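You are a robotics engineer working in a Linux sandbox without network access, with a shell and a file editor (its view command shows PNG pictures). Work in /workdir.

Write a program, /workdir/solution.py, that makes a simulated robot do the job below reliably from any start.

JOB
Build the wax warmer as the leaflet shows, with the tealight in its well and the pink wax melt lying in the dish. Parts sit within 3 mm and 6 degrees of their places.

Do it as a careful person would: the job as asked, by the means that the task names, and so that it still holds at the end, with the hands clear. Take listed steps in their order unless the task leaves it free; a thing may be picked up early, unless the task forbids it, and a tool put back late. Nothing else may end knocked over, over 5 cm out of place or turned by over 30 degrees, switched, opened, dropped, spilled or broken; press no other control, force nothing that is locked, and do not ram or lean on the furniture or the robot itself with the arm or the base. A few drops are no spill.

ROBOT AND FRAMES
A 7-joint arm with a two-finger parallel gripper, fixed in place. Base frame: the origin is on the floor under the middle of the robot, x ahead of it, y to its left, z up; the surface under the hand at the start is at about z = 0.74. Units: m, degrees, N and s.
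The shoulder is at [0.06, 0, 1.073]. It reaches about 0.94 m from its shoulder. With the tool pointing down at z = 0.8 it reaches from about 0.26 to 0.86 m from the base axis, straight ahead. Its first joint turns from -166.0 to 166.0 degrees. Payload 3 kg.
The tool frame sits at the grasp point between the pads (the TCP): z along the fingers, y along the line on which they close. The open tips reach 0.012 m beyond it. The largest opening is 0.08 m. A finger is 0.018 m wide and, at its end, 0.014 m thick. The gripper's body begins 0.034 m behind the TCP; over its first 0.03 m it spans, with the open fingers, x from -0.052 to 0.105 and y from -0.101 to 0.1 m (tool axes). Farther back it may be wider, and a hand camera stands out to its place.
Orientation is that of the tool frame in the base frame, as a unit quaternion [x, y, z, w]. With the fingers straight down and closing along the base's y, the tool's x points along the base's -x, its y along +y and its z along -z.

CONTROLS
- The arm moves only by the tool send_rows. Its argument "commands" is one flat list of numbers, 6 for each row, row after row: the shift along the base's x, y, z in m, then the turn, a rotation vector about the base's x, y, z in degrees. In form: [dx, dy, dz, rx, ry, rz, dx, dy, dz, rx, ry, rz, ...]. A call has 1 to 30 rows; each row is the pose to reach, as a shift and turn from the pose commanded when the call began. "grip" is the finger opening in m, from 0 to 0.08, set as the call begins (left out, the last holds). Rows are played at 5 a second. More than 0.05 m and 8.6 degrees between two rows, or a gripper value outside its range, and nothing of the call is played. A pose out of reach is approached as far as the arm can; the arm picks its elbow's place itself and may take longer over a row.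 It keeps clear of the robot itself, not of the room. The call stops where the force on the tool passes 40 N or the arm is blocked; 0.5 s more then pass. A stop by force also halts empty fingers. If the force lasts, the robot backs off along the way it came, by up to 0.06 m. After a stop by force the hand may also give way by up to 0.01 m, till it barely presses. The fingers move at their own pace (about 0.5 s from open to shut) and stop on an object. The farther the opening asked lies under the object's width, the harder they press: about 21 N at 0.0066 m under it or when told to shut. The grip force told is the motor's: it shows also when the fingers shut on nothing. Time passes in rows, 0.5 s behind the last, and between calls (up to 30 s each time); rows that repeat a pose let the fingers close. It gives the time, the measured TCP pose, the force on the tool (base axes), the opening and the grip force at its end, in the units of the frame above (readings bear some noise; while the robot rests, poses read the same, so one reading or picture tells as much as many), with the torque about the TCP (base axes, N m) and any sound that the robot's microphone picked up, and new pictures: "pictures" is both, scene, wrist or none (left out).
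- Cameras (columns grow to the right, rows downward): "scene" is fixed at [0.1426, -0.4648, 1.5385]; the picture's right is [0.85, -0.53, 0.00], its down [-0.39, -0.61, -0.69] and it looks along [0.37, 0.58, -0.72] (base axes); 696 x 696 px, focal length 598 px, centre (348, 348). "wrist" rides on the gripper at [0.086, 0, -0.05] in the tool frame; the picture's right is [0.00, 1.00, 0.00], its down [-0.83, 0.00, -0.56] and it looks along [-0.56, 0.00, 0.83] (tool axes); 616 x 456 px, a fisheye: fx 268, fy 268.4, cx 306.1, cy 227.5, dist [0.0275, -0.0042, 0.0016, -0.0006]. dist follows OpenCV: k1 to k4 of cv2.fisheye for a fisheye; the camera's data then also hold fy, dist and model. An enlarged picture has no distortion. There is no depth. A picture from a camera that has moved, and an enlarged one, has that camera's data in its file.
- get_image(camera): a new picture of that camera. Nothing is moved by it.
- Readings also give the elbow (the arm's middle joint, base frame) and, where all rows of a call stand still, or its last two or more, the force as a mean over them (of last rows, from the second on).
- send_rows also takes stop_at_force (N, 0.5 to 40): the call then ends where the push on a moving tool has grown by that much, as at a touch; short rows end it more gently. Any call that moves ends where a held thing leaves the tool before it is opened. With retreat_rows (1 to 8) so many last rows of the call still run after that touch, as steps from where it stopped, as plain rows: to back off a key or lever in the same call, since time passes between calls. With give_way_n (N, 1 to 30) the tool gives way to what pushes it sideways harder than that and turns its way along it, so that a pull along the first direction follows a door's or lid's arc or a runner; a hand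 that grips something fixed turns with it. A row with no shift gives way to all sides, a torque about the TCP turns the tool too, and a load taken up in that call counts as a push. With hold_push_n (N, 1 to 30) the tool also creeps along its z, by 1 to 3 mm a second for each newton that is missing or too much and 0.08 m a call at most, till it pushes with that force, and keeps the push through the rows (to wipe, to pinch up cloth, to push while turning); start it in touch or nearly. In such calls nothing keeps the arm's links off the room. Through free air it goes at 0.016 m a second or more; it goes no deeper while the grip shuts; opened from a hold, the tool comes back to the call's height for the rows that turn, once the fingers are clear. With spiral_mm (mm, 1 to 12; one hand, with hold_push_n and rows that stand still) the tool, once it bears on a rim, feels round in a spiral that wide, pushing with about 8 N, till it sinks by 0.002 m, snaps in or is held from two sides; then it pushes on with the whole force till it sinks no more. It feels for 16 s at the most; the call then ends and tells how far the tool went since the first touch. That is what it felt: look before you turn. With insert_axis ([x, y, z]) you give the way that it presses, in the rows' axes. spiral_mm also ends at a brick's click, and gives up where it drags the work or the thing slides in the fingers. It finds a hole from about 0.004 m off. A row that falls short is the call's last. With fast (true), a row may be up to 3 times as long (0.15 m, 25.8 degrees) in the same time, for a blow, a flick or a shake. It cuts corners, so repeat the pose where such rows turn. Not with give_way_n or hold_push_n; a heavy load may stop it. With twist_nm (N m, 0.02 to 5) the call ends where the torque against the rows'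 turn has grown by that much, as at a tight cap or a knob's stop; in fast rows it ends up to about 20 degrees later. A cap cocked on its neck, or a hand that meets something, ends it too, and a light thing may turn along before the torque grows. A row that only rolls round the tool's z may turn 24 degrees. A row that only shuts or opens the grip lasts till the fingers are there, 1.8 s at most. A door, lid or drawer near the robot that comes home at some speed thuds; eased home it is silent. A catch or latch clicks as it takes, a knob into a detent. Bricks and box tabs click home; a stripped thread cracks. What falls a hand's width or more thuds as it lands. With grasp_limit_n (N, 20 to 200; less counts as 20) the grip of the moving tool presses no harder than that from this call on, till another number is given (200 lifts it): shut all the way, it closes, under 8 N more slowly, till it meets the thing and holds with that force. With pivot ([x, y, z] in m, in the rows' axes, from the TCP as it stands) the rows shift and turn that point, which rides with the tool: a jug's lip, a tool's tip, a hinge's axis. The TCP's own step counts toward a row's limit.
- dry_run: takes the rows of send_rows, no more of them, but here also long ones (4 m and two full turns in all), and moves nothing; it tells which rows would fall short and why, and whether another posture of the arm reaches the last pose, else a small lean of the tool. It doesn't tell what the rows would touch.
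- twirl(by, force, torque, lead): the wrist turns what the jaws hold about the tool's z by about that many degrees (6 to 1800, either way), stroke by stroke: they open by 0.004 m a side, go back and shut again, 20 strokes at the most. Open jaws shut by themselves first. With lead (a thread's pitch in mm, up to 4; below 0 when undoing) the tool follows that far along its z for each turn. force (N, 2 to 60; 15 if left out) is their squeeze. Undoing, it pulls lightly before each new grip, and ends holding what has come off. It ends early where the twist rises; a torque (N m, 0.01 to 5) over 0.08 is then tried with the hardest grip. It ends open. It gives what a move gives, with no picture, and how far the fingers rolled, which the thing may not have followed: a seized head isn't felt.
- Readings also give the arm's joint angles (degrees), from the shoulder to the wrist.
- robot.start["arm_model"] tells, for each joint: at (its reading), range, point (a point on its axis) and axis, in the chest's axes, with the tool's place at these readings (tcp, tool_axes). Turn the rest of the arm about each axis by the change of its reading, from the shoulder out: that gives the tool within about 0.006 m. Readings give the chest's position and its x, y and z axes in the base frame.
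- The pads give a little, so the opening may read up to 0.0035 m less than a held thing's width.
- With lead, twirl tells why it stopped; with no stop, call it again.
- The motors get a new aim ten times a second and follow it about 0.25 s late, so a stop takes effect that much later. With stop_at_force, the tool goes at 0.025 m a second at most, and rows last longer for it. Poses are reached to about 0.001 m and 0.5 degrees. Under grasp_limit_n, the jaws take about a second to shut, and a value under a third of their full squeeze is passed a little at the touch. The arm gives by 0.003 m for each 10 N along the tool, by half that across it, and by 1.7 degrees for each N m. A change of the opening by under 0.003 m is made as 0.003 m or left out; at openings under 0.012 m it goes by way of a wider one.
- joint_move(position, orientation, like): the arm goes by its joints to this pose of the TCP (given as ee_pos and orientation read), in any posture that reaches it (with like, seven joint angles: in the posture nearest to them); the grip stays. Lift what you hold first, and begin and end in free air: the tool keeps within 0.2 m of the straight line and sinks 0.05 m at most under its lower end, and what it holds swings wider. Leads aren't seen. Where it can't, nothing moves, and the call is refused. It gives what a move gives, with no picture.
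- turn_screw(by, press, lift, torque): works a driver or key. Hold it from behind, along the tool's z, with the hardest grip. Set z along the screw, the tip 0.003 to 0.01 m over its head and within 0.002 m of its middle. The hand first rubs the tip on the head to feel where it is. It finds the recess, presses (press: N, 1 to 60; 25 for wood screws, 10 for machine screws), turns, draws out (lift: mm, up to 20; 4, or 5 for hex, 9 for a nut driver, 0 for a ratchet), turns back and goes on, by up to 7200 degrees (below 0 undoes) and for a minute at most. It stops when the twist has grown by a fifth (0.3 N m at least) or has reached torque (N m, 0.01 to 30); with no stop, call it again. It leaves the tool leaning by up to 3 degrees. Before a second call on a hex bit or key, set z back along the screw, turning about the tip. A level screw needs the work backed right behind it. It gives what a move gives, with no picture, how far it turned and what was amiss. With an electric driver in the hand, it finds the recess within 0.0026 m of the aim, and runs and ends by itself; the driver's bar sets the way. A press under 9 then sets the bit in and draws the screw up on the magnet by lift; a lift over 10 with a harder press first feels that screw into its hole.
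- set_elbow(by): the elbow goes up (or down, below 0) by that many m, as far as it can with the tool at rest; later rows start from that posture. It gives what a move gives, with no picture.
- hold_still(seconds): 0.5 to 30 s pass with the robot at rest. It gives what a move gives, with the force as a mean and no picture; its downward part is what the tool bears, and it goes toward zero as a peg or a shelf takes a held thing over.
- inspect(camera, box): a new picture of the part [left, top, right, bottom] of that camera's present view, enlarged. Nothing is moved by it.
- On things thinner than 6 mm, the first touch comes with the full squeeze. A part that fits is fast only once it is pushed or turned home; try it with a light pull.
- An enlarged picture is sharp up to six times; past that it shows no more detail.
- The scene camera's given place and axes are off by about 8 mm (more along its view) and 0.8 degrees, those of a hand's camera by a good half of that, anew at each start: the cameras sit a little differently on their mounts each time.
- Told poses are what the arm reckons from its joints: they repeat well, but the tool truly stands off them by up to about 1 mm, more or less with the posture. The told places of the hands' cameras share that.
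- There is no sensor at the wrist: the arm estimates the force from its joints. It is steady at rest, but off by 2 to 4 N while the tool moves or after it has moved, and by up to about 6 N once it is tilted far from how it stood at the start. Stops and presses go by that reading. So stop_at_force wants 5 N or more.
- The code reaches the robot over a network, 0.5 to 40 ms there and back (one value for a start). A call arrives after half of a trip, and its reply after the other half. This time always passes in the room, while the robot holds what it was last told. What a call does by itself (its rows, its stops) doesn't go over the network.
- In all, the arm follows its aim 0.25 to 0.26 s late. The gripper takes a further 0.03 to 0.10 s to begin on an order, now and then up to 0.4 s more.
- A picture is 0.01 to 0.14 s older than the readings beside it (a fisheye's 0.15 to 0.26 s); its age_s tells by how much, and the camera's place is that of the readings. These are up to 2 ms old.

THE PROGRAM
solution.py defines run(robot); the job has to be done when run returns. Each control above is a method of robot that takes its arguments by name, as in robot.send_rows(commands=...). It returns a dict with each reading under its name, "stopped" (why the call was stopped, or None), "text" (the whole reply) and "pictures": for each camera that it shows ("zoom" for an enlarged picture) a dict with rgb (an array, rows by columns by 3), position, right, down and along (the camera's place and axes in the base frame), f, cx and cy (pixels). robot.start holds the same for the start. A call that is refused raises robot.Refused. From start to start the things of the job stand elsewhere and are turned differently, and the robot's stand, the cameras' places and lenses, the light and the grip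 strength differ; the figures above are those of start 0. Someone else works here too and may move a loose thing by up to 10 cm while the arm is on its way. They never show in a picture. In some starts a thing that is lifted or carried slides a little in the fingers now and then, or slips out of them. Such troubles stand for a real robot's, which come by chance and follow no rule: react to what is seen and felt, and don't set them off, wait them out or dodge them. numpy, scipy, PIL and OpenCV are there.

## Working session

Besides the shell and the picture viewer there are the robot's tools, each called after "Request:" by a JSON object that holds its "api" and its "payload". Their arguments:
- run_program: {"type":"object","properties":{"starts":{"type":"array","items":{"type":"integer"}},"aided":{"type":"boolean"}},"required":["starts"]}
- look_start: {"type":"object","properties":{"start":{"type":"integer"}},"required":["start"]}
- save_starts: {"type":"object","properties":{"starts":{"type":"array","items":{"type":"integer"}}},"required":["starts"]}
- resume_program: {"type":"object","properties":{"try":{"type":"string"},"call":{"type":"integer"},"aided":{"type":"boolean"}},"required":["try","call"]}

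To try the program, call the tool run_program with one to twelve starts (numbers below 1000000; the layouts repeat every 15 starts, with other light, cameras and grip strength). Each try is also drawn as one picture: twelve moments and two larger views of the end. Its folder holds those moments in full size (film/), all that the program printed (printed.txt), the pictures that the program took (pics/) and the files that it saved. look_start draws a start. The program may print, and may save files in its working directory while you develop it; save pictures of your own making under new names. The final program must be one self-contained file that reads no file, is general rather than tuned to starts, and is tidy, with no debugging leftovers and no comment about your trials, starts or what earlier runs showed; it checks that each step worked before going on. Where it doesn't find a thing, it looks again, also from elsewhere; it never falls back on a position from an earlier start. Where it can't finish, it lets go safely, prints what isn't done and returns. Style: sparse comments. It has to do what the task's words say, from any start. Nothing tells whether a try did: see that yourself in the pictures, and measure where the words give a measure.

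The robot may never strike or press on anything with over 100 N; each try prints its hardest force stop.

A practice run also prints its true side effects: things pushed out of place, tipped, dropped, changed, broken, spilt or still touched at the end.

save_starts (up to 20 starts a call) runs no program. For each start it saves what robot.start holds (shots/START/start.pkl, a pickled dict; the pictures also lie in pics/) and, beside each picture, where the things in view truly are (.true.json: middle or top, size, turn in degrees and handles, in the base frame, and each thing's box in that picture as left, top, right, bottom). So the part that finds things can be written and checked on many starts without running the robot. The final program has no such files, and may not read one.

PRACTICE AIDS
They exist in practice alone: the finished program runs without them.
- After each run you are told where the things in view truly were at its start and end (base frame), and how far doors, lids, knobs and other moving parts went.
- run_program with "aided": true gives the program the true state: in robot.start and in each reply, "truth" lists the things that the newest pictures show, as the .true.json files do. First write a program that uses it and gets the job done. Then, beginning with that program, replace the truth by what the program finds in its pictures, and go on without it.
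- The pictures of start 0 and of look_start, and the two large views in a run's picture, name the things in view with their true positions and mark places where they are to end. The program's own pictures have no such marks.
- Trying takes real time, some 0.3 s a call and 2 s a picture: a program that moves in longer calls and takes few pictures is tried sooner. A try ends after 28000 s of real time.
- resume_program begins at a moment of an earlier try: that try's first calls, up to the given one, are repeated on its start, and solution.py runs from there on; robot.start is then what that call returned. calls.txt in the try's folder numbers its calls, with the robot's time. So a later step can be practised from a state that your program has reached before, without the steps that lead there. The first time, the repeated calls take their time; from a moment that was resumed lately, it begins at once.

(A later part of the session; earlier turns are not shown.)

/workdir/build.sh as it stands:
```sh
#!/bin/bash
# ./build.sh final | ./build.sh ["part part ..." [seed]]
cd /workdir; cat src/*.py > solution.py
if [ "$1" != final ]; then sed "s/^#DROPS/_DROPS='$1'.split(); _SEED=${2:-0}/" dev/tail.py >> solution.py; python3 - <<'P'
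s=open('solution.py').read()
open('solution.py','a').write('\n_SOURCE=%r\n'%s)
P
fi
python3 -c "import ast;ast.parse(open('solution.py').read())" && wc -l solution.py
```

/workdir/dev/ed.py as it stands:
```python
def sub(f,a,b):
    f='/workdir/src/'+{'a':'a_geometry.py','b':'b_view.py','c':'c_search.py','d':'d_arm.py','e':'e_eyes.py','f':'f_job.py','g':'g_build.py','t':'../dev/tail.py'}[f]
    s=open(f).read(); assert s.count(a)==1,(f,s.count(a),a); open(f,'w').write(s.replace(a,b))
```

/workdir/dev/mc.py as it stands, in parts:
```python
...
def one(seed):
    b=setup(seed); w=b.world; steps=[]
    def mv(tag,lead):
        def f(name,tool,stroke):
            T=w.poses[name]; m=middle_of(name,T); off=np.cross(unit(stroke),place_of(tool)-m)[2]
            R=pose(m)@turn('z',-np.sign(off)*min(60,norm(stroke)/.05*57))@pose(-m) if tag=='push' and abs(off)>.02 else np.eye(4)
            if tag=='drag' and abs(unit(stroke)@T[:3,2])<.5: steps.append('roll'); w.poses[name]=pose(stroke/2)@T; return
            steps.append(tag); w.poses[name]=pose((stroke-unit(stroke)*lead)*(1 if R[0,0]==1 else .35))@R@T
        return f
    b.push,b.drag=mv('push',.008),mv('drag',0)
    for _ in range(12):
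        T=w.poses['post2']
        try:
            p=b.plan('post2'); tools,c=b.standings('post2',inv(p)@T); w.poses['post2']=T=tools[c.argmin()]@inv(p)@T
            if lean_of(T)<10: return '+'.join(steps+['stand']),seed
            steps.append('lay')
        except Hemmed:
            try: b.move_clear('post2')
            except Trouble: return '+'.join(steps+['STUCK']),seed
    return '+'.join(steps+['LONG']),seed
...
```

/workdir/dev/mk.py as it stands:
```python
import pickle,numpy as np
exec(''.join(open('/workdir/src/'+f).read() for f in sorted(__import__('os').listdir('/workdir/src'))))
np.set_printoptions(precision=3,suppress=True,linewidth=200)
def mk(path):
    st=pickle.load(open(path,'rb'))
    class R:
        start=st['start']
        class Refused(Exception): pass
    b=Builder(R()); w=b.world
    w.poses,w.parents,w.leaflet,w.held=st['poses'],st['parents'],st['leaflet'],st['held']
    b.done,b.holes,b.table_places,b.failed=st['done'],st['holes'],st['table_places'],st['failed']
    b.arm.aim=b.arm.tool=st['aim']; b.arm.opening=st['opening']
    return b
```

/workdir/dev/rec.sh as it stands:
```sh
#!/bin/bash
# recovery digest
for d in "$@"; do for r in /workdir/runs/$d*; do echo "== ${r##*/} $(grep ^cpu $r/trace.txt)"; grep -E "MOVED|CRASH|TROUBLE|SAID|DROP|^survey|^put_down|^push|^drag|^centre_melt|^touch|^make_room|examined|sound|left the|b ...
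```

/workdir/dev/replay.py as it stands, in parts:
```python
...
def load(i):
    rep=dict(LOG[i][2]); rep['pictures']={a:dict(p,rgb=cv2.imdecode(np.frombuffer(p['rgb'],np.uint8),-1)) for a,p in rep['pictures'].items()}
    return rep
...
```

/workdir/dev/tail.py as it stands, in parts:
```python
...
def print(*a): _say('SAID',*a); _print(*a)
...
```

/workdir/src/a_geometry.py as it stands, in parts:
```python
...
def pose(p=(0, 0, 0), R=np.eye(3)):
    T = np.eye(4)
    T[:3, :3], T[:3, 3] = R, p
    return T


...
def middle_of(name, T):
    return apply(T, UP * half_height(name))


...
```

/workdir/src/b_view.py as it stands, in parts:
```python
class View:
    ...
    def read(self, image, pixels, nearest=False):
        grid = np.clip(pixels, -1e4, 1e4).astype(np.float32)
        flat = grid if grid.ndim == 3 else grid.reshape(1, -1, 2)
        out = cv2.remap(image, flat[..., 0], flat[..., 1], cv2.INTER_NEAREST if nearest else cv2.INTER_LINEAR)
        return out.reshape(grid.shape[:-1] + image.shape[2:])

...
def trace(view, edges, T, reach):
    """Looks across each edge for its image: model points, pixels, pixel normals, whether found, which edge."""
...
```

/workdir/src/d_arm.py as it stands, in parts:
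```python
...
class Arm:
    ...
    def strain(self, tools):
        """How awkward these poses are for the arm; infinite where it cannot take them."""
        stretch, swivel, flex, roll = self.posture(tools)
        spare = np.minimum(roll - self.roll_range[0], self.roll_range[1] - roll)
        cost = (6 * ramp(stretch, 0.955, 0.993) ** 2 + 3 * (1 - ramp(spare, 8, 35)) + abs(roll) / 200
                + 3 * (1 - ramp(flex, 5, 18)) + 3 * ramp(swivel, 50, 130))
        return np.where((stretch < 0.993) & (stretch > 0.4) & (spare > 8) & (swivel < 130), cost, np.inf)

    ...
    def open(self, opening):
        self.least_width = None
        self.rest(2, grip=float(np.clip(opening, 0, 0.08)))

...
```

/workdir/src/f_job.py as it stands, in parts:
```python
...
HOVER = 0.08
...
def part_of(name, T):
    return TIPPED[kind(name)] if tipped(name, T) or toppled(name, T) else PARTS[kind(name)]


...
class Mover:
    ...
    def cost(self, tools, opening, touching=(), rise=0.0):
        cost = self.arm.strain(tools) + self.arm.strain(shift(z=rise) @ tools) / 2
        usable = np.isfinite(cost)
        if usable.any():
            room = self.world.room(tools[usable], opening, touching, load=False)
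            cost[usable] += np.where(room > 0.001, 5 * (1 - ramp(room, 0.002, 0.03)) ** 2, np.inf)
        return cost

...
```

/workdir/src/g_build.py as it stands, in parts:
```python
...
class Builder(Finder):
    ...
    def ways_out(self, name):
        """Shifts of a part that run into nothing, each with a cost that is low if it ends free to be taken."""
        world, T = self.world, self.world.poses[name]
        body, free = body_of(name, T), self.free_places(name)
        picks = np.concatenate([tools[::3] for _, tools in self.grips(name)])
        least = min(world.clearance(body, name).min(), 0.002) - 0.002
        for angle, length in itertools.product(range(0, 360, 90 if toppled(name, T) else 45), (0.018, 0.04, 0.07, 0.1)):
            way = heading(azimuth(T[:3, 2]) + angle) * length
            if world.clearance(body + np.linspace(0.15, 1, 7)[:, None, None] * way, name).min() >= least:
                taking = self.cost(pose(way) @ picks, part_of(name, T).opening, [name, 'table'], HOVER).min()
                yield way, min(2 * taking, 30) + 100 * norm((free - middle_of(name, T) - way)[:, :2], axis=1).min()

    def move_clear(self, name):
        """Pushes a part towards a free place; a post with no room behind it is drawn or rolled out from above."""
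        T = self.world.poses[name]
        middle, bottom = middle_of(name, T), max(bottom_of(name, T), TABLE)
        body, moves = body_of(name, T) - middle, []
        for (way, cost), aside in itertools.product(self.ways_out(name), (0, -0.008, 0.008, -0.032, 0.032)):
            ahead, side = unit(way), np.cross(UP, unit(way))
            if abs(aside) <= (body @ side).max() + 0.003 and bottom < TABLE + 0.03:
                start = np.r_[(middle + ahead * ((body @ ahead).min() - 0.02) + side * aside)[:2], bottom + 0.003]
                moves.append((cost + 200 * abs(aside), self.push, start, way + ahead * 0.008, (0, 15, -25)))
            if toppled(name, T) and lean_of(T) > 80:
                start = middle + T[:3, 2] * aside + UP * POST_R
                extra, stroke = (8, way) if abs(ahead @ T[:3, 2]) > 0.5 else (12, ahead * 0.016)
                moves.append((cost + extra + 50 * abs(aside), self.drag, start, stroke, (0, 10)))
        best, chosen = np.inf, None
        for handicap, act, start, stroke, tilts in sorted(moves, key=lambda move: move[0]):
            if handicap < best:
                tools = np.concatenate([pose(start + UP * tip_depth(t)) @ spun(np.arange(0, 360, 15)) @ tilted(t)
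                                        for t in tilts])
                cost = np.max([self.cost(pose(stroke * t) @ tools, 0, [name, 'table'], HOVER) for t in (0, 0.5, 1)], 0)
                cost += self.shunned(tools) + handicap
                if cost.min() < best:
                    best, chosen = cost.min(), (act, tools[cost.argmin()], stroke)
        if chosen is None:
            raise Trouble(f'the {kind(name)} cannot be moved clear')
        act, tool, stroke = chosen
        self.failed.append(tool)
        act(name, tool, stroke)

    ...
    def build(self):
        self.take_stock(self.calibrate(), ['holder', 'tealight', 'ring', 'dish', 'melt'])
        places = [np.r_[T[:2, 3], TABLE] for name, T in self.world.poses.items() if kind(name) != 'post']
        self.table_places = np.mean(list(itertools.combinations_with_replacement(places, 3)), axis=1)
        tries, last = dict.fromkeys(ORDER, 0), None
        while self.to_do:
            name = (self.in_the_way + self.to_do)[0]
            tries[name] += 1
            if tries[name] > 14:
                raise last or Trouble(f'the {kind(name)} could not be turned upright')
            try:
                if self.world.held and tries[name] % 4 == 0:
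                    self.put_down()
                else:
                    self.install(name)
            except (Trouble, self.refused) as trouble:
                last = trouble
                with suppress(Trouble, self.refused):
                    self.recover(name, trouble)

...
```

```bash
cd /workdir && N=60 dev/rec.sh 037 | grep -v "make_room\|Hemmed"; grep -A7 "^drag" runs/037*/trace.txt | cut -c1-170 | head -20
```

```text
== 037_start60 cpu 36 calls 245
drag post1
ex True [739.6 136.5 746. ] lean 90.0 yaw -81
push post1
ex True [743.3 115.8 746. ] lean 90.0 yaw -80
drag post1
ex True [735.  114.4 746. ] lean 90.0 yaw -80
push post1
ex True [755.  101.2 746. ] lean 90.0 yaw -85
drag post1
ex True [746.8  98.6 746. ] lean 90.0 yaw -86
drag post1
ex True [735.8  98.  746. ] lean 90.0 yaw -86
push post1
ex True [743.9  -4.2 746. ] lean 90.0 yaw -81
drag post1
ex True [737.1  -5.1 746. ] lean 90.0 yaw -82
drag post1
ex True [729.   -6.9 746. ] lean 90.0 yaw -82
drag post1
ex True [722.3  -7.8 746. ] lean 90.0 yaw -82
drag post1
ex True [713.6  -9.3 746. ] lean 90.0 yaw -82
push post1
ex True [713.5  -9.4 746. ] lean 90.0 yaw -82
push post1
ex True [621.9 -10.9 746. ] lean 90.0 yaw -90
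put_down
touch_down
SAID Stopped: the post cannot be reached. Not set in: post1, post2, post3, ring, dish, melt.
drag post1
  #11 t159 rows5 {'grip': 0.0, 'grasp_limit_n': 30} [736.2 118.5 883.4] F [0.4 1.4 0.5] w0.0 
  #12 t162 rows16  [748.7 126.7 860.8] F [ 0.9  1.5 -0.7] w0.0 
  #13 t164 rows7  [752.  127.6 795.8] F [1.5 1.2 1.2] w0.0 
  #14 t166 rows5 {'stop_at_force': 7.0} [751.8 128.  769. ] F [1.7 1.3 2.2] w0.0 
  #15 t170 rows14 {'stop_at_force': 5} [752.2 127.7 764.6] F [1.7 0.7 1.7] w0.0 stopped in row 14: force
  #16 t174 rows20 {'hold_push_n': 5} [737.7 125.4 763.4] F [ 3.9 -1.1  5.9] w0.0 
  #17 t177 rows9  [736.2 125.2 799.6] F [ 1.1  1.3 -1.2] w0.0 
--
drag post1
  #45 t234 rows5 {'grip': 0.0, 'grasp_limit_n': 30} [751.1  73.8 885.9] F [1.8 1.2 2.1] w0.0 
  #46 t238 rows18  [742.7  80.4 815.4] F [ 2.  -0.5  0.6] w0.0 
  #47 t240 rows5  [749.3  82.1 795.7] F [ 2.7  2.3 -0.2] w0.0 
  #48 t242 rows5 {'stop_at_force': 7.0} [749.7  82.1 768.1] F [2.7 2.4 1.6] w0.0 
  #49 t245 rows14 {'stop_at_force': 5} [749.7  82.1 764.9] F [1.5 1.9 2.4] w0.0 stopped in row 12: force
  #50 t250 rows21 {'hold_push_n': 5} [734.5  79.2 763.4] F [2.4 1.6 4.7] w0.0 
  #51 t252 rows9  [735.   79.  801.3] F [ 2.1  2.5 -0.2] w0.0 
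--
drag post1
  #79 t311 rows5 {'grip': 0.0, 'grasp_limit_n': 30} [738.8  79.5 880.7] F [1.3 3.1 2. ] w0.0 
```

```bash
cd /workdir && python3 - <<'P'
exec(open('dev/ed.py').read())
sub('g', """                taking = self.cost(pose(way) @ picks, part_of(name, T).opening, [name, 'table'], HOVER).min()
                yield way, min(2 * taking, 30) + 100 * norm((free - middle_of(name, T) - way)[:, :2], axis=1).min()
""", """                tools = pose(way) @ picks
                room = world.room(tools, part_of(name, T).opening, [name, 'table'])
                room = np.max(room, initial=-0.05, where=np.isfinite(self.arm.strain(tools)))
                cramped = 10 * (room < 0.003) + 400 * max(0.015 - room, 0)
                yield way, cramped + 50 * norm((free - middle_of(name, T) - way)[:, :2], axis=1).min()
""")
sub('g', "(8, way) if abs(ahead @ T[:3, 2]) > 0.5 else (12, ahead * 0.016)", "(3, way) if abs(ahead @ T[:3, 2]) > 0.5 else (7, ahead * 0.016)")
sub('g', "tries[name] > 14", "tries[name] > 20")
P
sed -i 's/range(12)/range(16)/' dev/mc.py; export OMP_NUM_THREADS=1 OPENBLAS_NUM_THREADS=1; time python3 dev/mc.py 60 -l;  time python3 dev/mc.py 200
```

```text
Counter({'stand': 15, 'lay+stand': 12, 'push+lay+stand': 6, 'push+stand': 5, 'drag+lay+stand': 5, 'drag+stand': 3, 'roll+roll+roll+roll+push+stand': 3, 'roll+roll+roll+roll+push+lay+stand': 2, 'roll+roll+roll+push+push+lay+stand': 1, 'push+push+drag+lay+stand': 1, 'roll+push+push+lay+stand': 1, 'roll+roll+push+lay+stand': 1, 'roll+push+lay+stand': 1, 'drag+drag+stand': 1, 'lay+lay+stand': 1, 'push+push+push+lay+stand': 1, 'roll+roll+roll+push+stand': 1})
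[]
Counter({'stand': 89, 'lay+stand': 67, 'push+stand': 21, 'push+lay+stand': 7, 'drag+lay+stand': 5, 'drag+stand': 3, 'roll+drag+lay+stand': 1, 'roll+lay+stand': 1, 'drag+roll+roll+stand': 1, 'roll+push+stand': 1, 'roll+push+lay+stand': 1, 'roll+roll+roll+stand': 1, 'push+push+lay+stand': 1, 'push+STUCK': 1})
[('push+STUCK', 175)]
real	1m14.834s
user	2m25.833s
sys	0m0.463s

real	3m7.062s
user	6m8.918s
sys	0m0.895s
```

```bash
cd /workdir && ./build.sh stop_post2 && python3 dev/state.py 035_start60 80 1 >/dev/null
```

```text
2288 solution.py
```

Request:
{"api": "resume_program", "payload": {"try": "035_start60", "call": 89, "aided": true}}

```text
start 60: the program ran to its end; ended at 552 s after 221 calls; force stops 0; side effects: none; picture: runs/038_start60/film.png
truly, at the start (base frame, m): warmer foot middle [0.61, 0.127, 0.751], turned -4.0 degrees; brass post middle [0.613, 0.353, 0.788], turned -92.0 degrees; brass post middle [0.611, 0.308, 0.788], turned -92.0 degrees; brass post middle [0.61, 0.263, 0.788], turned -92.0 degrees; tealight middle [0.399, 0.253, 0.748], turned -8.0 degrees; dish ring middle [0.54, -0.022, 0.755], turned -88.0 degrees; wax dish middle [0.624, -0.265, 0.755], turned -76.0 degrees; wax melt middle [0.711, 0.237, 0.748], turned -39.0 degrees; ring rest middle [0.54, -0.022, 0.746], turned -108.0 degrees
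truly, at the end (base frame, m): warmer foot middle [0.61, 0.127, 0.751], turned -4.0 degrees; brass post middle [0.613, 0.353, 0.788], turned -92.0 degrees; brass post middle [0.611, 0.308, 0.788], turned -92.0 degrees; brass post middle [0.648, 0.101, 0.789], turned -5.0 degrees; tealight middle [0.61, 0.128, 0.764], turned -45.0 degrees; dish ring middle [0.54, -0.022, 0.755], turned -88.0 degrees; wax dish middle [0.624, -0.265, 0.755], turned -76.0 degrees; wax melt middle [0.711, 0.237, 0.748], turned -39.0 degrees; ring rest middle [0.54, -0.022, 0.746], turned -108.0 degrees; leaflet middle [0.867, 0.078, 0.873], turned -93.0 degrees; post holder middle [0.611, 0.308, 0.751], turned -92.0 degrees
```

```bash
cd /workdir && N=60 dev/rec.sh 038 | grep -v "make_room\|Hemmed"; ./build.sh "post1 post3 ring dish melt" 3
```

```text
== 038_start60 cpu 33 calls 219
drag post1
ex True [742.1 136.7 746. ] lean 90.0 yaw -81
drag post1
ex True [737.3 136.2 746. ] lean 90.0 yaw -81
drag post1
ex True [728.  134.8 746. ] lean 90.0 yaw -81
drag post1
ex True [716.6 132.9 746. ] lean 90.0 yaw -81
push post1
ex True [712.9 202.9 746. ] lean 90.0 yaw -84
push post1
ex True [703.2 202.7 746. ] lean 90.0 yaw -93
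push post1
ex True [684.  203.1 746. ] lean 90.0 yaw -91
put_down
touch_down
ex True [639.5 -97.4 746. ] lean 90.0 yaw -120
put_down
touch_down
ex True [684.8 -92.1 746. ] lean 90.0 yaw 99
put_down
touch_down
ex True [ 619.8 -134.4  740. ] lean 0.0 yaw 0
2288 solution.py
```

Request:
{"api": "run_program", "payload": {"starts": [73,75,78,80,81,82,83,84,85,86], "aided": true}}

```text
start 73: the program ran to its end; ended at 603 s after 400 calls; force stops 0; side effects: none; picture: runs/039_start73/film.png
truly, at the start (base frame, m): warmer foot middle [0.626, 0.04, 0.751], turned 165.0 degrees; brass post middle [0.614, 0.291, 0.788], turned -91.0 degrees; brass post middle [0.612, 0.246, 0.788], turned -91.0 degrees; brass post middle [0.611, 0.201, 0.788], turned -91.0 degrees; tealight middle [0.461, 0.01, 0.748], turned -69.0 degrees; dish ring middle [0.525, -0.142, 0.755], turned -85.0 degrees; wax dish middle [0.62, -0.327, 0.755], turned -166.0 degrees; wax melt middle [0.531, 0.176, 0.748], turned -170.0 degrees; post holder middle [0.612, 0.246, 0.751], turned -91.0 degrees
truly, at the end (base frame, m): warmer foot middle [0.626, 0.04, 0.751], turned 165.0 degrees; brass post middle [0.594, 0.073, 0.789], turned -57.0 degrees; brass post middle [0.614, -0.004, 0.789], turned -132.0 degrees; tealight middle [0.627, 0.04, 0.764], turned -69.0 degrees; dish ring middle [0.626, 0.04, 0.827], turned -75.0 degrees; wax dish middle [0.626, 0.04, 0.835], turned -131.0 degrees; wax melt middle [0.626, 0.04, 0.841], turned 135.0 degrees; leaflet middle [0.84, -0.04, 0.873], turned -85.0 degrees; post holder middle [0.612, 0.246, 0.751], turned -91.0 degrees; ring rest middle [0.521, -0.14, 0.746], turned -106.0 degrees

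start 75: the program ran to its end; ended at 1920 s after 1226 calls; force stops 0; side effects: none; picture: runs/039_start75/film.png
truly, at the start (base frame, m): warmer foot middle [0.61, 0.127, 0.751], turned -4.0 degrees; brass post middle [0.613, 0.352, 0.788], turned -92.0 degrees; brass post middle [0.612, 0.307, 0.788], turned -92.0 degrees; brass post middle [0.61, 0.263, 0.788], turned -92.0 degrees; tealight middle [0.399, 0.253, 0.748], turned -8.0 degrees; dish ring middle [0.54, -0.023, 0.755], turned -88.0 degrees; wax dish middle [0.624, -0.266, 0.755], turned -76.0 degrees; wax melt middle [0.711, 0.236, 0.748], turned -39.0 degrees; post holder middle [0.612, 0.307, 0.751], turned -92.0 degrees; ring rest middle [0.54, -0.022, 0.746], turned -108.0 degrees
truly, at the end (base frame, m): warmer foot middle [0.61, 0.127, 0.751], turned -4.0 degrees; brass post middle [0.569, 0.106, 0.79], turned 121.0 degrees; brass post middle [0.614, 0.173, 0.79], turned -51.0 degrees; brass post middle [0.648, 0.1, 0.79], turned -61.0 degrees; tealight middle [0.61, 0.127, 0.764], turned -37.0 degrees; dish ring middle [0.598, 0.13, 0.806], turned -151.0 degrees; wax dish middle [0.624, -0.266, 0.755], turned -76.0 degrees; wax melt middle [0.711, 0.236, 0.748], turned -39.0 degrees; leaflet middle [0.867, 0.077, 0.873], turned -93.0 degrees; ring rest middle [0.536, -0.021, 0.746], turned -109.0 degrees; post holder middle [0.612, 0.307, 0.751], turned -92.0 degrees
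Stopped: the ring was not found. Not set in: ring, dish, melt.

start 78: the program ran to its end; ended at 461 s after 295 calls; force stops 0; side effects: none; picture: runs/039_start78/film.png
truly, at the start (base frame, m): warmer foot middle [0.566, 0.191, 0.751], turned 132.0 degrees; brass post middle [0.527, 0.427, 0.788], turned -123.0 degrees; brass post middle [0.502, 0.389, 0.788], turned -123.0 degrees; brass post middle [0.478, 0.351, 0.788], turned -123.0 degrees; tealight middle [0.681, 0.488, 0.748], turned -67.0 degrees; dish ring middle [0.609, -0.002, 0.755], turned -74.0 degrees; wax dish middle [0.58, -0.191, 0.755], turned 6.0 degrees; wax melt middle [0.651, 0.321, 0.748], turned 22.0 degrees; ring rest middle [0.609, -0.002, 0.746], turned -94.0 degrees; post holder middle [0.502, 0.389, 0.751], turned -123.0 degrees
truly, at the end (base frame, m): warmer foot middle [0.566, 0.191, 0.751], turned 133.0 degrees; brass post middle [0.532, 0.16, 0.789], turned -103.0 degrees; brass post middle [0.556, 0.236, 0.789], turned -151.0 degrees; tealight middle [0.567, 0.191, 0.764], turned -80.0 degrees; dish ring middle [0.566, 0.192, 0.827], turned 13.0 degrees; wax dish middle [0.566, 0.191, 0.835], turned 31.0 degrees; wax melt middle [0.567, 0.192, 0.841], turned 22.0 degrees; ring rest middle [0.606, -0.001, 0.746], turned -94.0 degrees; post holder middle [0.502, 0.389, 0.751], turned -123.0 degrees; leaflet middle [0.891, 0.164, 0.873], turned -90.0 degrees

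start 80: the program ran to its end; ended at 375 s after 254 calls; force stops 0; side effects: none; picture: runs/039_start80/film.png
truly, at the start (base frame, m): warmer foot middle [0.388, 0.668, 0.751], turned -151.0 degrees; brass post middle [0.168, 0.755, 0.788], turned -30.0 degrees; brass post middle [0.207, 0.732, 0.788], turned -30.0 degrees; brass post middle [0.245, 0.709, 0.788], turned -30.0 degrees; tealight middle [0.327, 0.822, 0.748], turned -170.0 degrees; dish ring middle [0.453, 0.476, 0.755], turned -3.0 degrees; wax dish middle [0.564, 0.293, 0.755], turned -102.0 degrees; wax melt middle [0.27, 0.549, 0.748], turned -54.0 degrees; post holder middle [0.207, 0.732, 0.751], turned -30.0 degrees
truly, at the end (base frame, m): warmer foot middle [0.388, 0.668, 0.751], turned -151.0 degrees; brass post middle [0.411, 0.628, 0.789], turned -12.0 degrees; brass post middle [0.342, 0.669, 0.789], turned -60.0 degrees; brass post middle [0.412, 0.708, 0.789], turned -71.0 degrees; tealight middle [0.388, 0.668, 0.764], turned 100.0 degrees; dish ring middle [0.389, 0.668, 0.827], turned -31.0 degrees; wax dish middle [0.389, 0.667, 0.836], turned -59.0 degrees; wax melt middle [0.39, 0.67, 0.841], turned -54.0 degrees; leaflet middle [0.522, 0.906, 0.873], turned -56.0 degrees; post holder middle [0.206, 0.732, 0.751], turned -30.0 degrees; ring rest middle [0.452, 0.474, 0.746], turned -22.0 degrees

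start 81: the program ran to its end; ended at 461 s after 306 calls; force stops 0; side effects: none; picture: runs/039_start81/film.png
truly, at the start (base frame, m): warmer foot middle [0.625, 0.192, 0.751], turned 163.0 degrees; brass post middle [0.676, 0.411, 0.788], turned -124.0 degrees; brass post middle [0.651, 0.373, 0.788], turned -124.0 degrees; brass post middle [0.626, 0.336, 0.788], turned -124.0 degrees; tealight middle [0.75, 0.323, 0.748], turned 99.0 degrees; dish ring middle [0.536, -0.002, 0.755], turned -66.0 degrees; wax dish middle [0.823, -0.183, 0.755], turned 25.0 degrees; wax melt middle [0.428, 0.32, 0.748], turned -114.0 degrees
truly, at the end (base frame, m): warmer foot middle [0.625, 0.192, 0.751], turned 163.0 degrees; brass post middle [0.612, 0.148, 0.789], turned -74.0 degrees; brass post middle [0.594, 0.226, 0.789], turned -123.0 degrees; tealight middle [0.624, 0.192, 0.764], turned 99.0 degrees; dish ring middle [0.625, 0.192, 0.827], turned 43.0 degrees; wax dish middle [0.624, 0.192, 0.836], turned 121.0 degrees; wax melt middle [0.625, 0.192, 0.842], turned -113.0 degrees; post holder middle [0.651, 0.373, 0.751], turned -124.0 degrees; ring rest middle [0.53, -0.001, 0.746], turned -87.0 degrees; leaflet middle [0.919, 0.248, 0.873], turned -95.0 degrees

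start 82: the program ran to its end; ended at 1514 s after 907 calls; force stops 0; side effects: none; picture: runs/039_start82/film.png
truly, at the start (base frame, m): warmer foot middle [0.576, -0.024, 0.751], turned 78.0 degrees; brass post middle [0.635, 0.256, 0.788], turned -113.0 degrees; brass post middle [0.618, 0.215, 0.788], turned -113.0 degrees; brass post middle [0.6, 0.173, 0.788], turned -113.0 degrees; tealight middle [0.494, 0.122, 0.748], turned 150.0 degrees; dish ring middle [0.63, -0.237, 0.755], turned -63.0 degrees; wax dish middle [0.645, -0.461, 0.755], turned -57.0 degrees; wax melt middle [0.699, -0.001, 0.748], turned 44.0 degrees; ring rest middle [0.63, -0.237, 0.746], turned -83.0 degrees
truly, at the end (base frame, m): warmer foot middle [0.576, -0.024, 0.751], turned 78.0 degrees; brass post middle [0.531, -0.015, 0.789], turned -164.0 degrees; brass post middle [0.59, -0.067, 0.79], turned 167.0 degrees; brass post middle [0.607, 0.01, 0.789], turned -136.0 degrees; tealight middle [0.575, -0.024, 0.764], turned 130.0 degrees; dish ring middle [0.595, -0.086, 0.794], turned -20.0 degrees; wax melt middle [0.699, -0.001, 0.748], turned 44.0 degrees; ring rest middle [0.63, -0.236, 0.746], turned -83.0 degrees; post holder middle [0.618, 0.215, 0.751], turned -113.0 degrees; leaflet middle [0.911, -0.098, 0.873], turned -98.0 degrees
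Stopped: the ring was not found. Not set in: ring, dish, melt.

start 83: the program ran to its end; ended at 429 s after 300 calls; force stops 0; side effects: none; picture: runs/039_start83/film.png
truly, at the start (base frame, m): warmer foot middle [0.48, 0.004, 0.751], turned 44.0 degrees; brass post middle [0.634, 0.158, 0.788], turned -64.0 degrees; brass post middle [0.653, 0.118, 0.788], turned -64.0 degrees; brass post middle [0.673, 0.077, 0.788], turned -64.0 degrees; tealight middle [0.715, -0.026, 0.748], turned -81.0 degrees; dish ring middle [0.611, -0.209, 0.755], turned -97.0 degrees; wax dish middle [0.535, -0.347, 0.755], turned 122.0 degrees; wax melt middle [0.639, 0.252, 0.748], turned 75.0 degrees; post holder middle [0.653, 0.118, 0.751], turned -64.0 degrees; ring rest middle [0.611, -0.209, 0.746], turned -117.0 degrees
truly, at the end (base frame, m): warmer foot middle [0.48, 0.004, 0.751], turned 44.0 degrees; brass post middle [0.448, 0.037, 0.789], turned -88.0 degrees; brass post middle [0.467, -0.04, 0.789], turned -44.0 degrees; brass post middle [0.525, 0.015, 0.79], turned -53.0 degrees; tealight middle [0.48, 0.004, 0.764], turned -71.0 degrees; dish ring middle [0.48, 0.004, 0.827], turned -76.0 degrees; wax dish middle [0.479, 0.004, 0.836], turned 138.0 degrees; wax melt middle [0.48, 0.006, 0.842], turned 46.0 degrees; post holder middle [0.653, 0.118, 0.751], turned -64.0 degrees; ring rest middle [0.607, -0.206, 0.746], turned -118.0 degrees

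start 84: the program ran to its end; ended at 541 s after 369 calls; force stops 0; side effects: none; picture: runs/039_start84/film.png
truly, at the start (base frame, m): warmer foot middle [0.399, 0.541, 0.751], turned -136.0 degrees; brass post middle [0.285, 0.747, 0.788], turned -30.0 degrees; brass post middle [0.324, 0.724, 0.788], turned -30.0 degrees; brass post middle [0.363, 0.701, 0.788], turned -30.0 degrees; tealight middle [0.268, 0.572, 0.748], turned -37.0 degrees; dish ring middle [0.535, 0.42, 0.755], turned 4.0 degrees; wax dish middle [0.69, 0.328, 0.755], turned -98.0 degrees; wax melt middle [0.453, 0.737, 0.748], turned 11.0 degrees; ring rest middle [0.535, 0.42, 0.746], turned -16.0 degrees
truly, at the end (base frame, m): warmer foot middle [0.399, 0.541, 0.751], turned -136.0 degrees; brass post middle [0.354, 0.53, 0.789], turned 127.0 degrees; brass post middle [0.431, 0.508, 0.789], turned -57.0 degrees; brass post middle [0.411, 0.585, 0.789], turned -67.0 degrees; dish ring middle [0.399, 0.54, 0.827], turned 104.0 degrees; wax dish middle [0.399, 0.539, 0.836], turned -73.0 degrees; wax melt middle [0.399, 0.54, 0.841], turned -35.0 degrees; ring rest middle [0.535, 0.419, 0.746], turned -16.0 degrees; post holder middle [0.325, 0.725, 0.751], turned -30.0 degrees; leaflet middle [0.588, 0.815, 0.873], turned -42.0 degrees

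start 85: the program ran to its end; ended at 1809 s after 1155 calls; force stops 0; side effects: none; picture: runs/039_start85/film.png
truly, at the start (base frame, m): warmer foot middle [0.391, 0.4, 0.751], turned 38.0 degrees; brass post middle [0.351, 0.671, 0.788], turned -46.0 degrees; brass post middle [0.382, 0.639, 0.788], turned -46.0 degrees; brass post middle [0.413, 0.606, 0.788], turned -46.0 degrees; tealight middle [0.42, 0.752, 0.748], turned 104.0 degrees; dish ring middle [0.551, 0.306, 0.755], turned -28.0 degrees; wax dish middle [0.692, 0.21, 0.755], turned -153.0 degrees; wax melt middle [0.489, 0.461, 0.748], turned 66.0 degrees
truly, at the end (base frame, m): warmer foot middle [0.391, 0.4, 0.751], turned 38.0 degrees; brass post middle [0.374, 0.358, 0.789], turned -50.0 degrees; brass post middle [0.363, 0.437, 0.789], turned -17.0 degrees; brass post middle [0.436, 0.407, 0.79], turned -74.0 degrees; tealight middle [0.391, 0.4, 0.764], turned -46.0 degrees; dish ring middle [0.457, 0.397, 0.793], turned 46.0 degrees; wax dish middle [0.692, 0.21, 0.755], turned -153.0 degrees; wax melt middle [0.489, 0.461, 0.748], turned 66.0 degrees; ring rest middle [0.551, 0.306, 0.746], turned -48.0 degrees; post holder middle [0.382, 0.639, 0.751], turned -46.0 degrees
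Stopped: the ring was not found. Not set in: ring, dish, melt.

start 86: the program ran to its end; ended at 375 s after 247 calls; force stops 0; side effects: none; picture: runs/039_start86/film.png
truly, at the start (base frame, m): warmer foot middle [0.469, 0.46, 0.751], turned -60.0 degrees; brass post middle [0.467, 0.631, 0.788], turned -44.0 degrees; brass post middle [0.5, 0.6, 0.788], turned -44.0 degrees; brass post middle [0.532, 0.569, 0.788], turned -44.0 degrees; tealight middle [0.412, 0.786, 0.748], turned -116.0 degrees; dish ring middle [0.62, 0.36, 0.755], turned -42.0 degrees; wax dish middle [0.605, 0.142, 0.755], turned 140.0 degrees; wax melt middle [0.296, 0.423, 0.748], turned -3.0 degrees; ring rest middle [0.62, 0.36, 0.746], turned -62.0 degrees
truly, at the end (base frame, m): warmer foot middle [0.469, 0.46, 0.751], turned -60.0 degrees; brass post middle [0.468, 0.414, 0.789], turned -6.0 degrees; brass post middle [0.429, 0.483, 0.789], turned -94.0 degrees; tealight middle [0.469, 0.46, 0.764], turned -15.0 degrees; dish ring middle [0.469, 0.46, 0.827], turned -60.0 degrees; wax dish middle [0.468, 0.46, 0.836], turned 173.0 degrees; wax melt middle [0.466, 0.46, 0.841], turned -12.0 degrees; post holder middle [0.5, 0.6, 0.751], turned -44.0 degrees; ring rest middle [0.62, 0.359, 0.746], turned -62.0 degrees; leaflet middle [0.709, 0.654, 0.873], turned -32.0 degrees
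```

```bash
cd /workdir && python3 - <<'P'
import pickle,cv2,numpy as np
ims=[]
for r in ('75','82','85'):
    LOG,_=pickle.load(open(f'runs/039_start{r}/log.pkl','rb')); tr=open(f'runs/039_start{r}/trace.txt').read().split('\n')
    i=max(j for j,l in enumerate(tr) if l.startswith('DROP')); print(r); print('\n'.join(l[:170] for l in tr[i-1:i+26]))
    c=int(tr[i+1].split()[0][1:]); got=[]
    for n,k,rep in LOG[c:]:
        if n=='get_image' and k['camera']=='wrist' and len(got)<2:
            got.append(cv2.imdecode(np.frombuffer(rep['pictures']['wrist']['rgb'],np.uint8),-1)[:,70:550,::-1])
            t=rep['truth']; t=t['things'] if isinstance(t,dict) else t
            print([(x['centre'],x['tilt']) for x in t if x['name']=='dish ring'])
    ims.append(np.vstack(got))
cv2.imwrite('a.png',np.hstack(ims))
P
```

```text
75
line_up ring
DROP on purpose row 9 12
  #296 t472 rows12  [632.   89.6 867.4] F [-0.4  1.3 -0.6] w0.0 
TROUBLE Dropped it slipped out of the fingers
recover ring
  #297 t473 rows2 {'grip': 0.038} [632.   89.6 867.4] F [-0.4  1.3 -0.5] w37.8 
  #298 t475 rows9  [632.2  88.9 907. ] F [-0.6  0.3 -0.9] w37.8 
find ring
examine ring
  #299 t477 rows6  [610.7 128.  974.6] F [ 0.3 -0.1 -2.1] w37.8 
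  MOVED dish ring [0.54, -0.023, 0.755] [0.598, 0.13, 0.806] -88.0 -151.0 49
  #301 t481 rows18  [611.1 128.3 975. ] F [0.3 0.7 0.4] w37.8 
    examined False 
survey
  #304 t486 rows17  [ 579.5  -52.6 1020.3] F [-1.5  1.5 -1. ] w37.8 
  #305 t488 rows6  [ 572.9  -91.5 1029.9] F [-1.7  2.2  0.2] w37.8 
  #307 t490 rows11  [ 548.4  188.1 1029.9] F [ 0.   0.  -1.2] w37.8 
  #309 t493 rows11  [ 396.1  423.7 1029.6] F [ 0.1 -0.2 -1.8] w37.8 
examine ring
  #311 t497 rows13  [611.1 132.4 894.5] F [-0.2  1.4  0.9] w37.8 
  #313 t501 rows18  [611.6 132.6 894.6] F [-0.4  1.6 -0.5] w37.8 
    examined False 
examine ring
  #315 t503 rows6  [664.8  65.3 894.7] F [-0.2  0.3  0.4] w37.8 
  #317 t508 rows18  [664.9  65.9 894.9] F [ 0.9 -0.1 -0.5] w37.8 
    examined False 
examine ring
[([0.598, 0.13, 0.806], 49)]
[([0.598, 0.13, 0.806], 49)]
82
line_up ring
DROP on purpose row 8 14
  #157 t240 rows14  [548.6 -85.4 866.5] F [ 1.1  1.1 -0.3] w0.0 
TROUBLE Dropped it slipped out of the fingers
recover ring
  #158 t241 rows2 {'grip': 0.038} [548.6 -85.4 866.5] F [ 1.   0.9 -0.4] w38.0 
  #159 t243 rows9  [547.7 -85.  906.1] F [1.  0.9 0.1] w38.0 
find ring
examine ring
  #160 t245 rows6  [588.  -65.1 974.4] F [2.1 1.2 0.5] w38.0 
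  MOVED dish ring [0.63, -0.237, 0.755] [0.595, -0.086, 0.794] -63.0 -20.0 70
  #162 t249 rows18  [588.  -65.7 975. ] F [0.5 1.2 0.8] w38.0 
    examined False 
survey
  #165 t254 rows9  [ 563.5  136.2 1029.7] F [0.5 0.9 0.2] w38.0 
  #167 t257 rows11  [ 560.7 -145.1 1030.1] F [-0.1  0.3 -0.6] w38.0 
  #169 t260 rows11  [ 427.2 -392.  1029.8] F [ 1.5  2.2 -0.2] w38.0 
examine ring
  #171 t264 rows14  [577.2 -24.2 974.9] F [-0.7  1.4  1.4] w38.0 
  #173 t268 rows18  [576.8 -25.  975. ] F [ 0.5  0.8 -0.2] w38.0 
    examined False 
survey
  #176 t272 rows16  [ 388.8   93.2 1029.7] F [ 2.3  0.5 -0.2] w38.0 
  #178 t275 rows9  [ 386.8 -100.5 1030.3] F [ 1.2  1.3 -0.6] w38.0 
  #180 t277 rows9  [ 294.7 -269.8 1029.6] F [0.5 1.7 0.5] w38.0 
examine ring
  #182 t281 rows13  [576.9 -24.  975.1] F [0.1 1.5 0.1] w38.0 
[([0.595, -0.086, 0.794], 70)]
[([0.595, -0.086, 0.794], 70)]
85
line_up ring
DROP on purpose row 9 16
  #177 t256 rows16  [438.5 338.4 866.5] F [-1.  -0.4 -1.4] w0.0 
TROUBLE Dropped it slipped out of the fingers
recover ring
  #178 t258 rows2 {'grip': 0.038} [438.5 338.4 866.5] F [-0.7 -0.4 -1.6] w38.0 
  #179 t260 rows9  [438.7 338.9 906.3] F [ 1.1 -1.  -0.6] w38.0 
find ring
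examine ring
  #180 t262 rows6  [432.1 381.8 975.3] F [-2.  -0.2 -0.8] w38.0 
  MOVED dish ring [0.551, 0.306, 0.755] [0.457, 0.397, 0.793] -28.0 46.0 67
  #182 t266 rows18  [432.  381.8 975.2] F [-0.8 -0.8 -1.9] w38.0 
    examined False 
survey
  #185 t270 rows17  [ 538.6  215.9 1030.4] F [-1.5 -0.2  0. ] w38.0 
  #187 t273 rows11  [ 373.8  443.6 1029.7] F [-0.7 -0.7 -0.3] w38.0 
  #189 t276 rows11  [ 121.6  567.1 1029.9] F [ 0.3 -0.5  0. ] w38.0 
examine ring
  #191 t280 rows15  [507.4 388.6 894.5] F [-1.7 -1.5 -0.1] w38.0 
  #193 t284 rows18  [507.5 388.5 895. ] F [-1.   0.1 -0.1] w38.0 
    examined False 
examine ring
  #195 t287 rows8  [390.8 400.2 975.2] F [-0.8  0.7 -0.5] w38.0 
  #197 t291 rows18  [390.6 400.6 975.2] F [-0.4  0.4 -2. ] w38.0 
    examined False 
survey
  #200 t295 rows10  [ 371.4  148.8 1029.9] F [-1.2  0.2 -1.3] w38.0 
[([0.457, 0.397, 0.793], 67)]
[([0.457, 0.397, 0.793], 67)]
```

View /workdir/a.png

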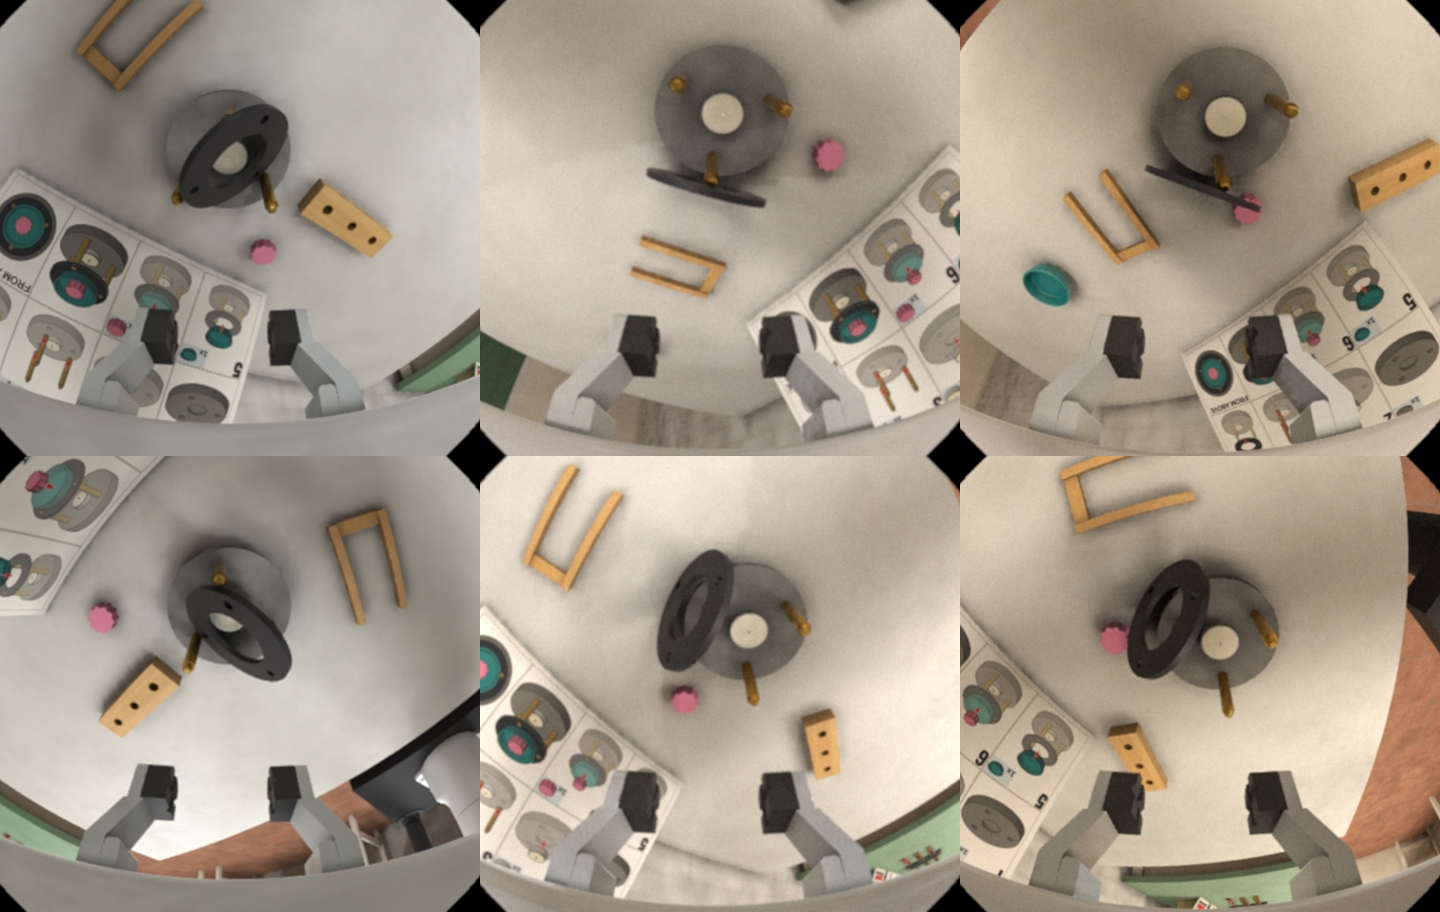

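```bash
cd /workdir && wc -l src/*.py && cat build.sh && ls runs 2>/dev/null | tail -5; ls
```

```text
   186 src/a_geometry.py
   323 src/b_view.py
   327 src/c_search.py
   304 src/d_arm.py
    70 src/e_eyes.py
   422 src/f_job.py
   509 src/g_build.py
  2141 total
#!/bin/bash
# ./build.sh final | ./build.sh ["part part ..." [seed]]
cd /workdir; cat src/*.py > solution.py
if [ "$1" != final ]; then sed "s/^#DROPS/_DROPS='$1'.split(); _SEED=${2:-0}/" dev/tail.py >> solution.py; python3 - <<'P'
s=open('solution.py').read()
open('solution.py','a').write('\n_SOURCE=%r\n'%s)
P
fi
python3 -c "import ast;ast.parse(open('solution.py').read())" && wc -l solution.py
039_start82
039_start83
039_start84
039_start85
039_start86
a.png
b.png
build.sh
dev
e7.npy
m0.png
m1.png
m2.png
pics
runs
shots
show_truth.py
solution.py
src
start0
```

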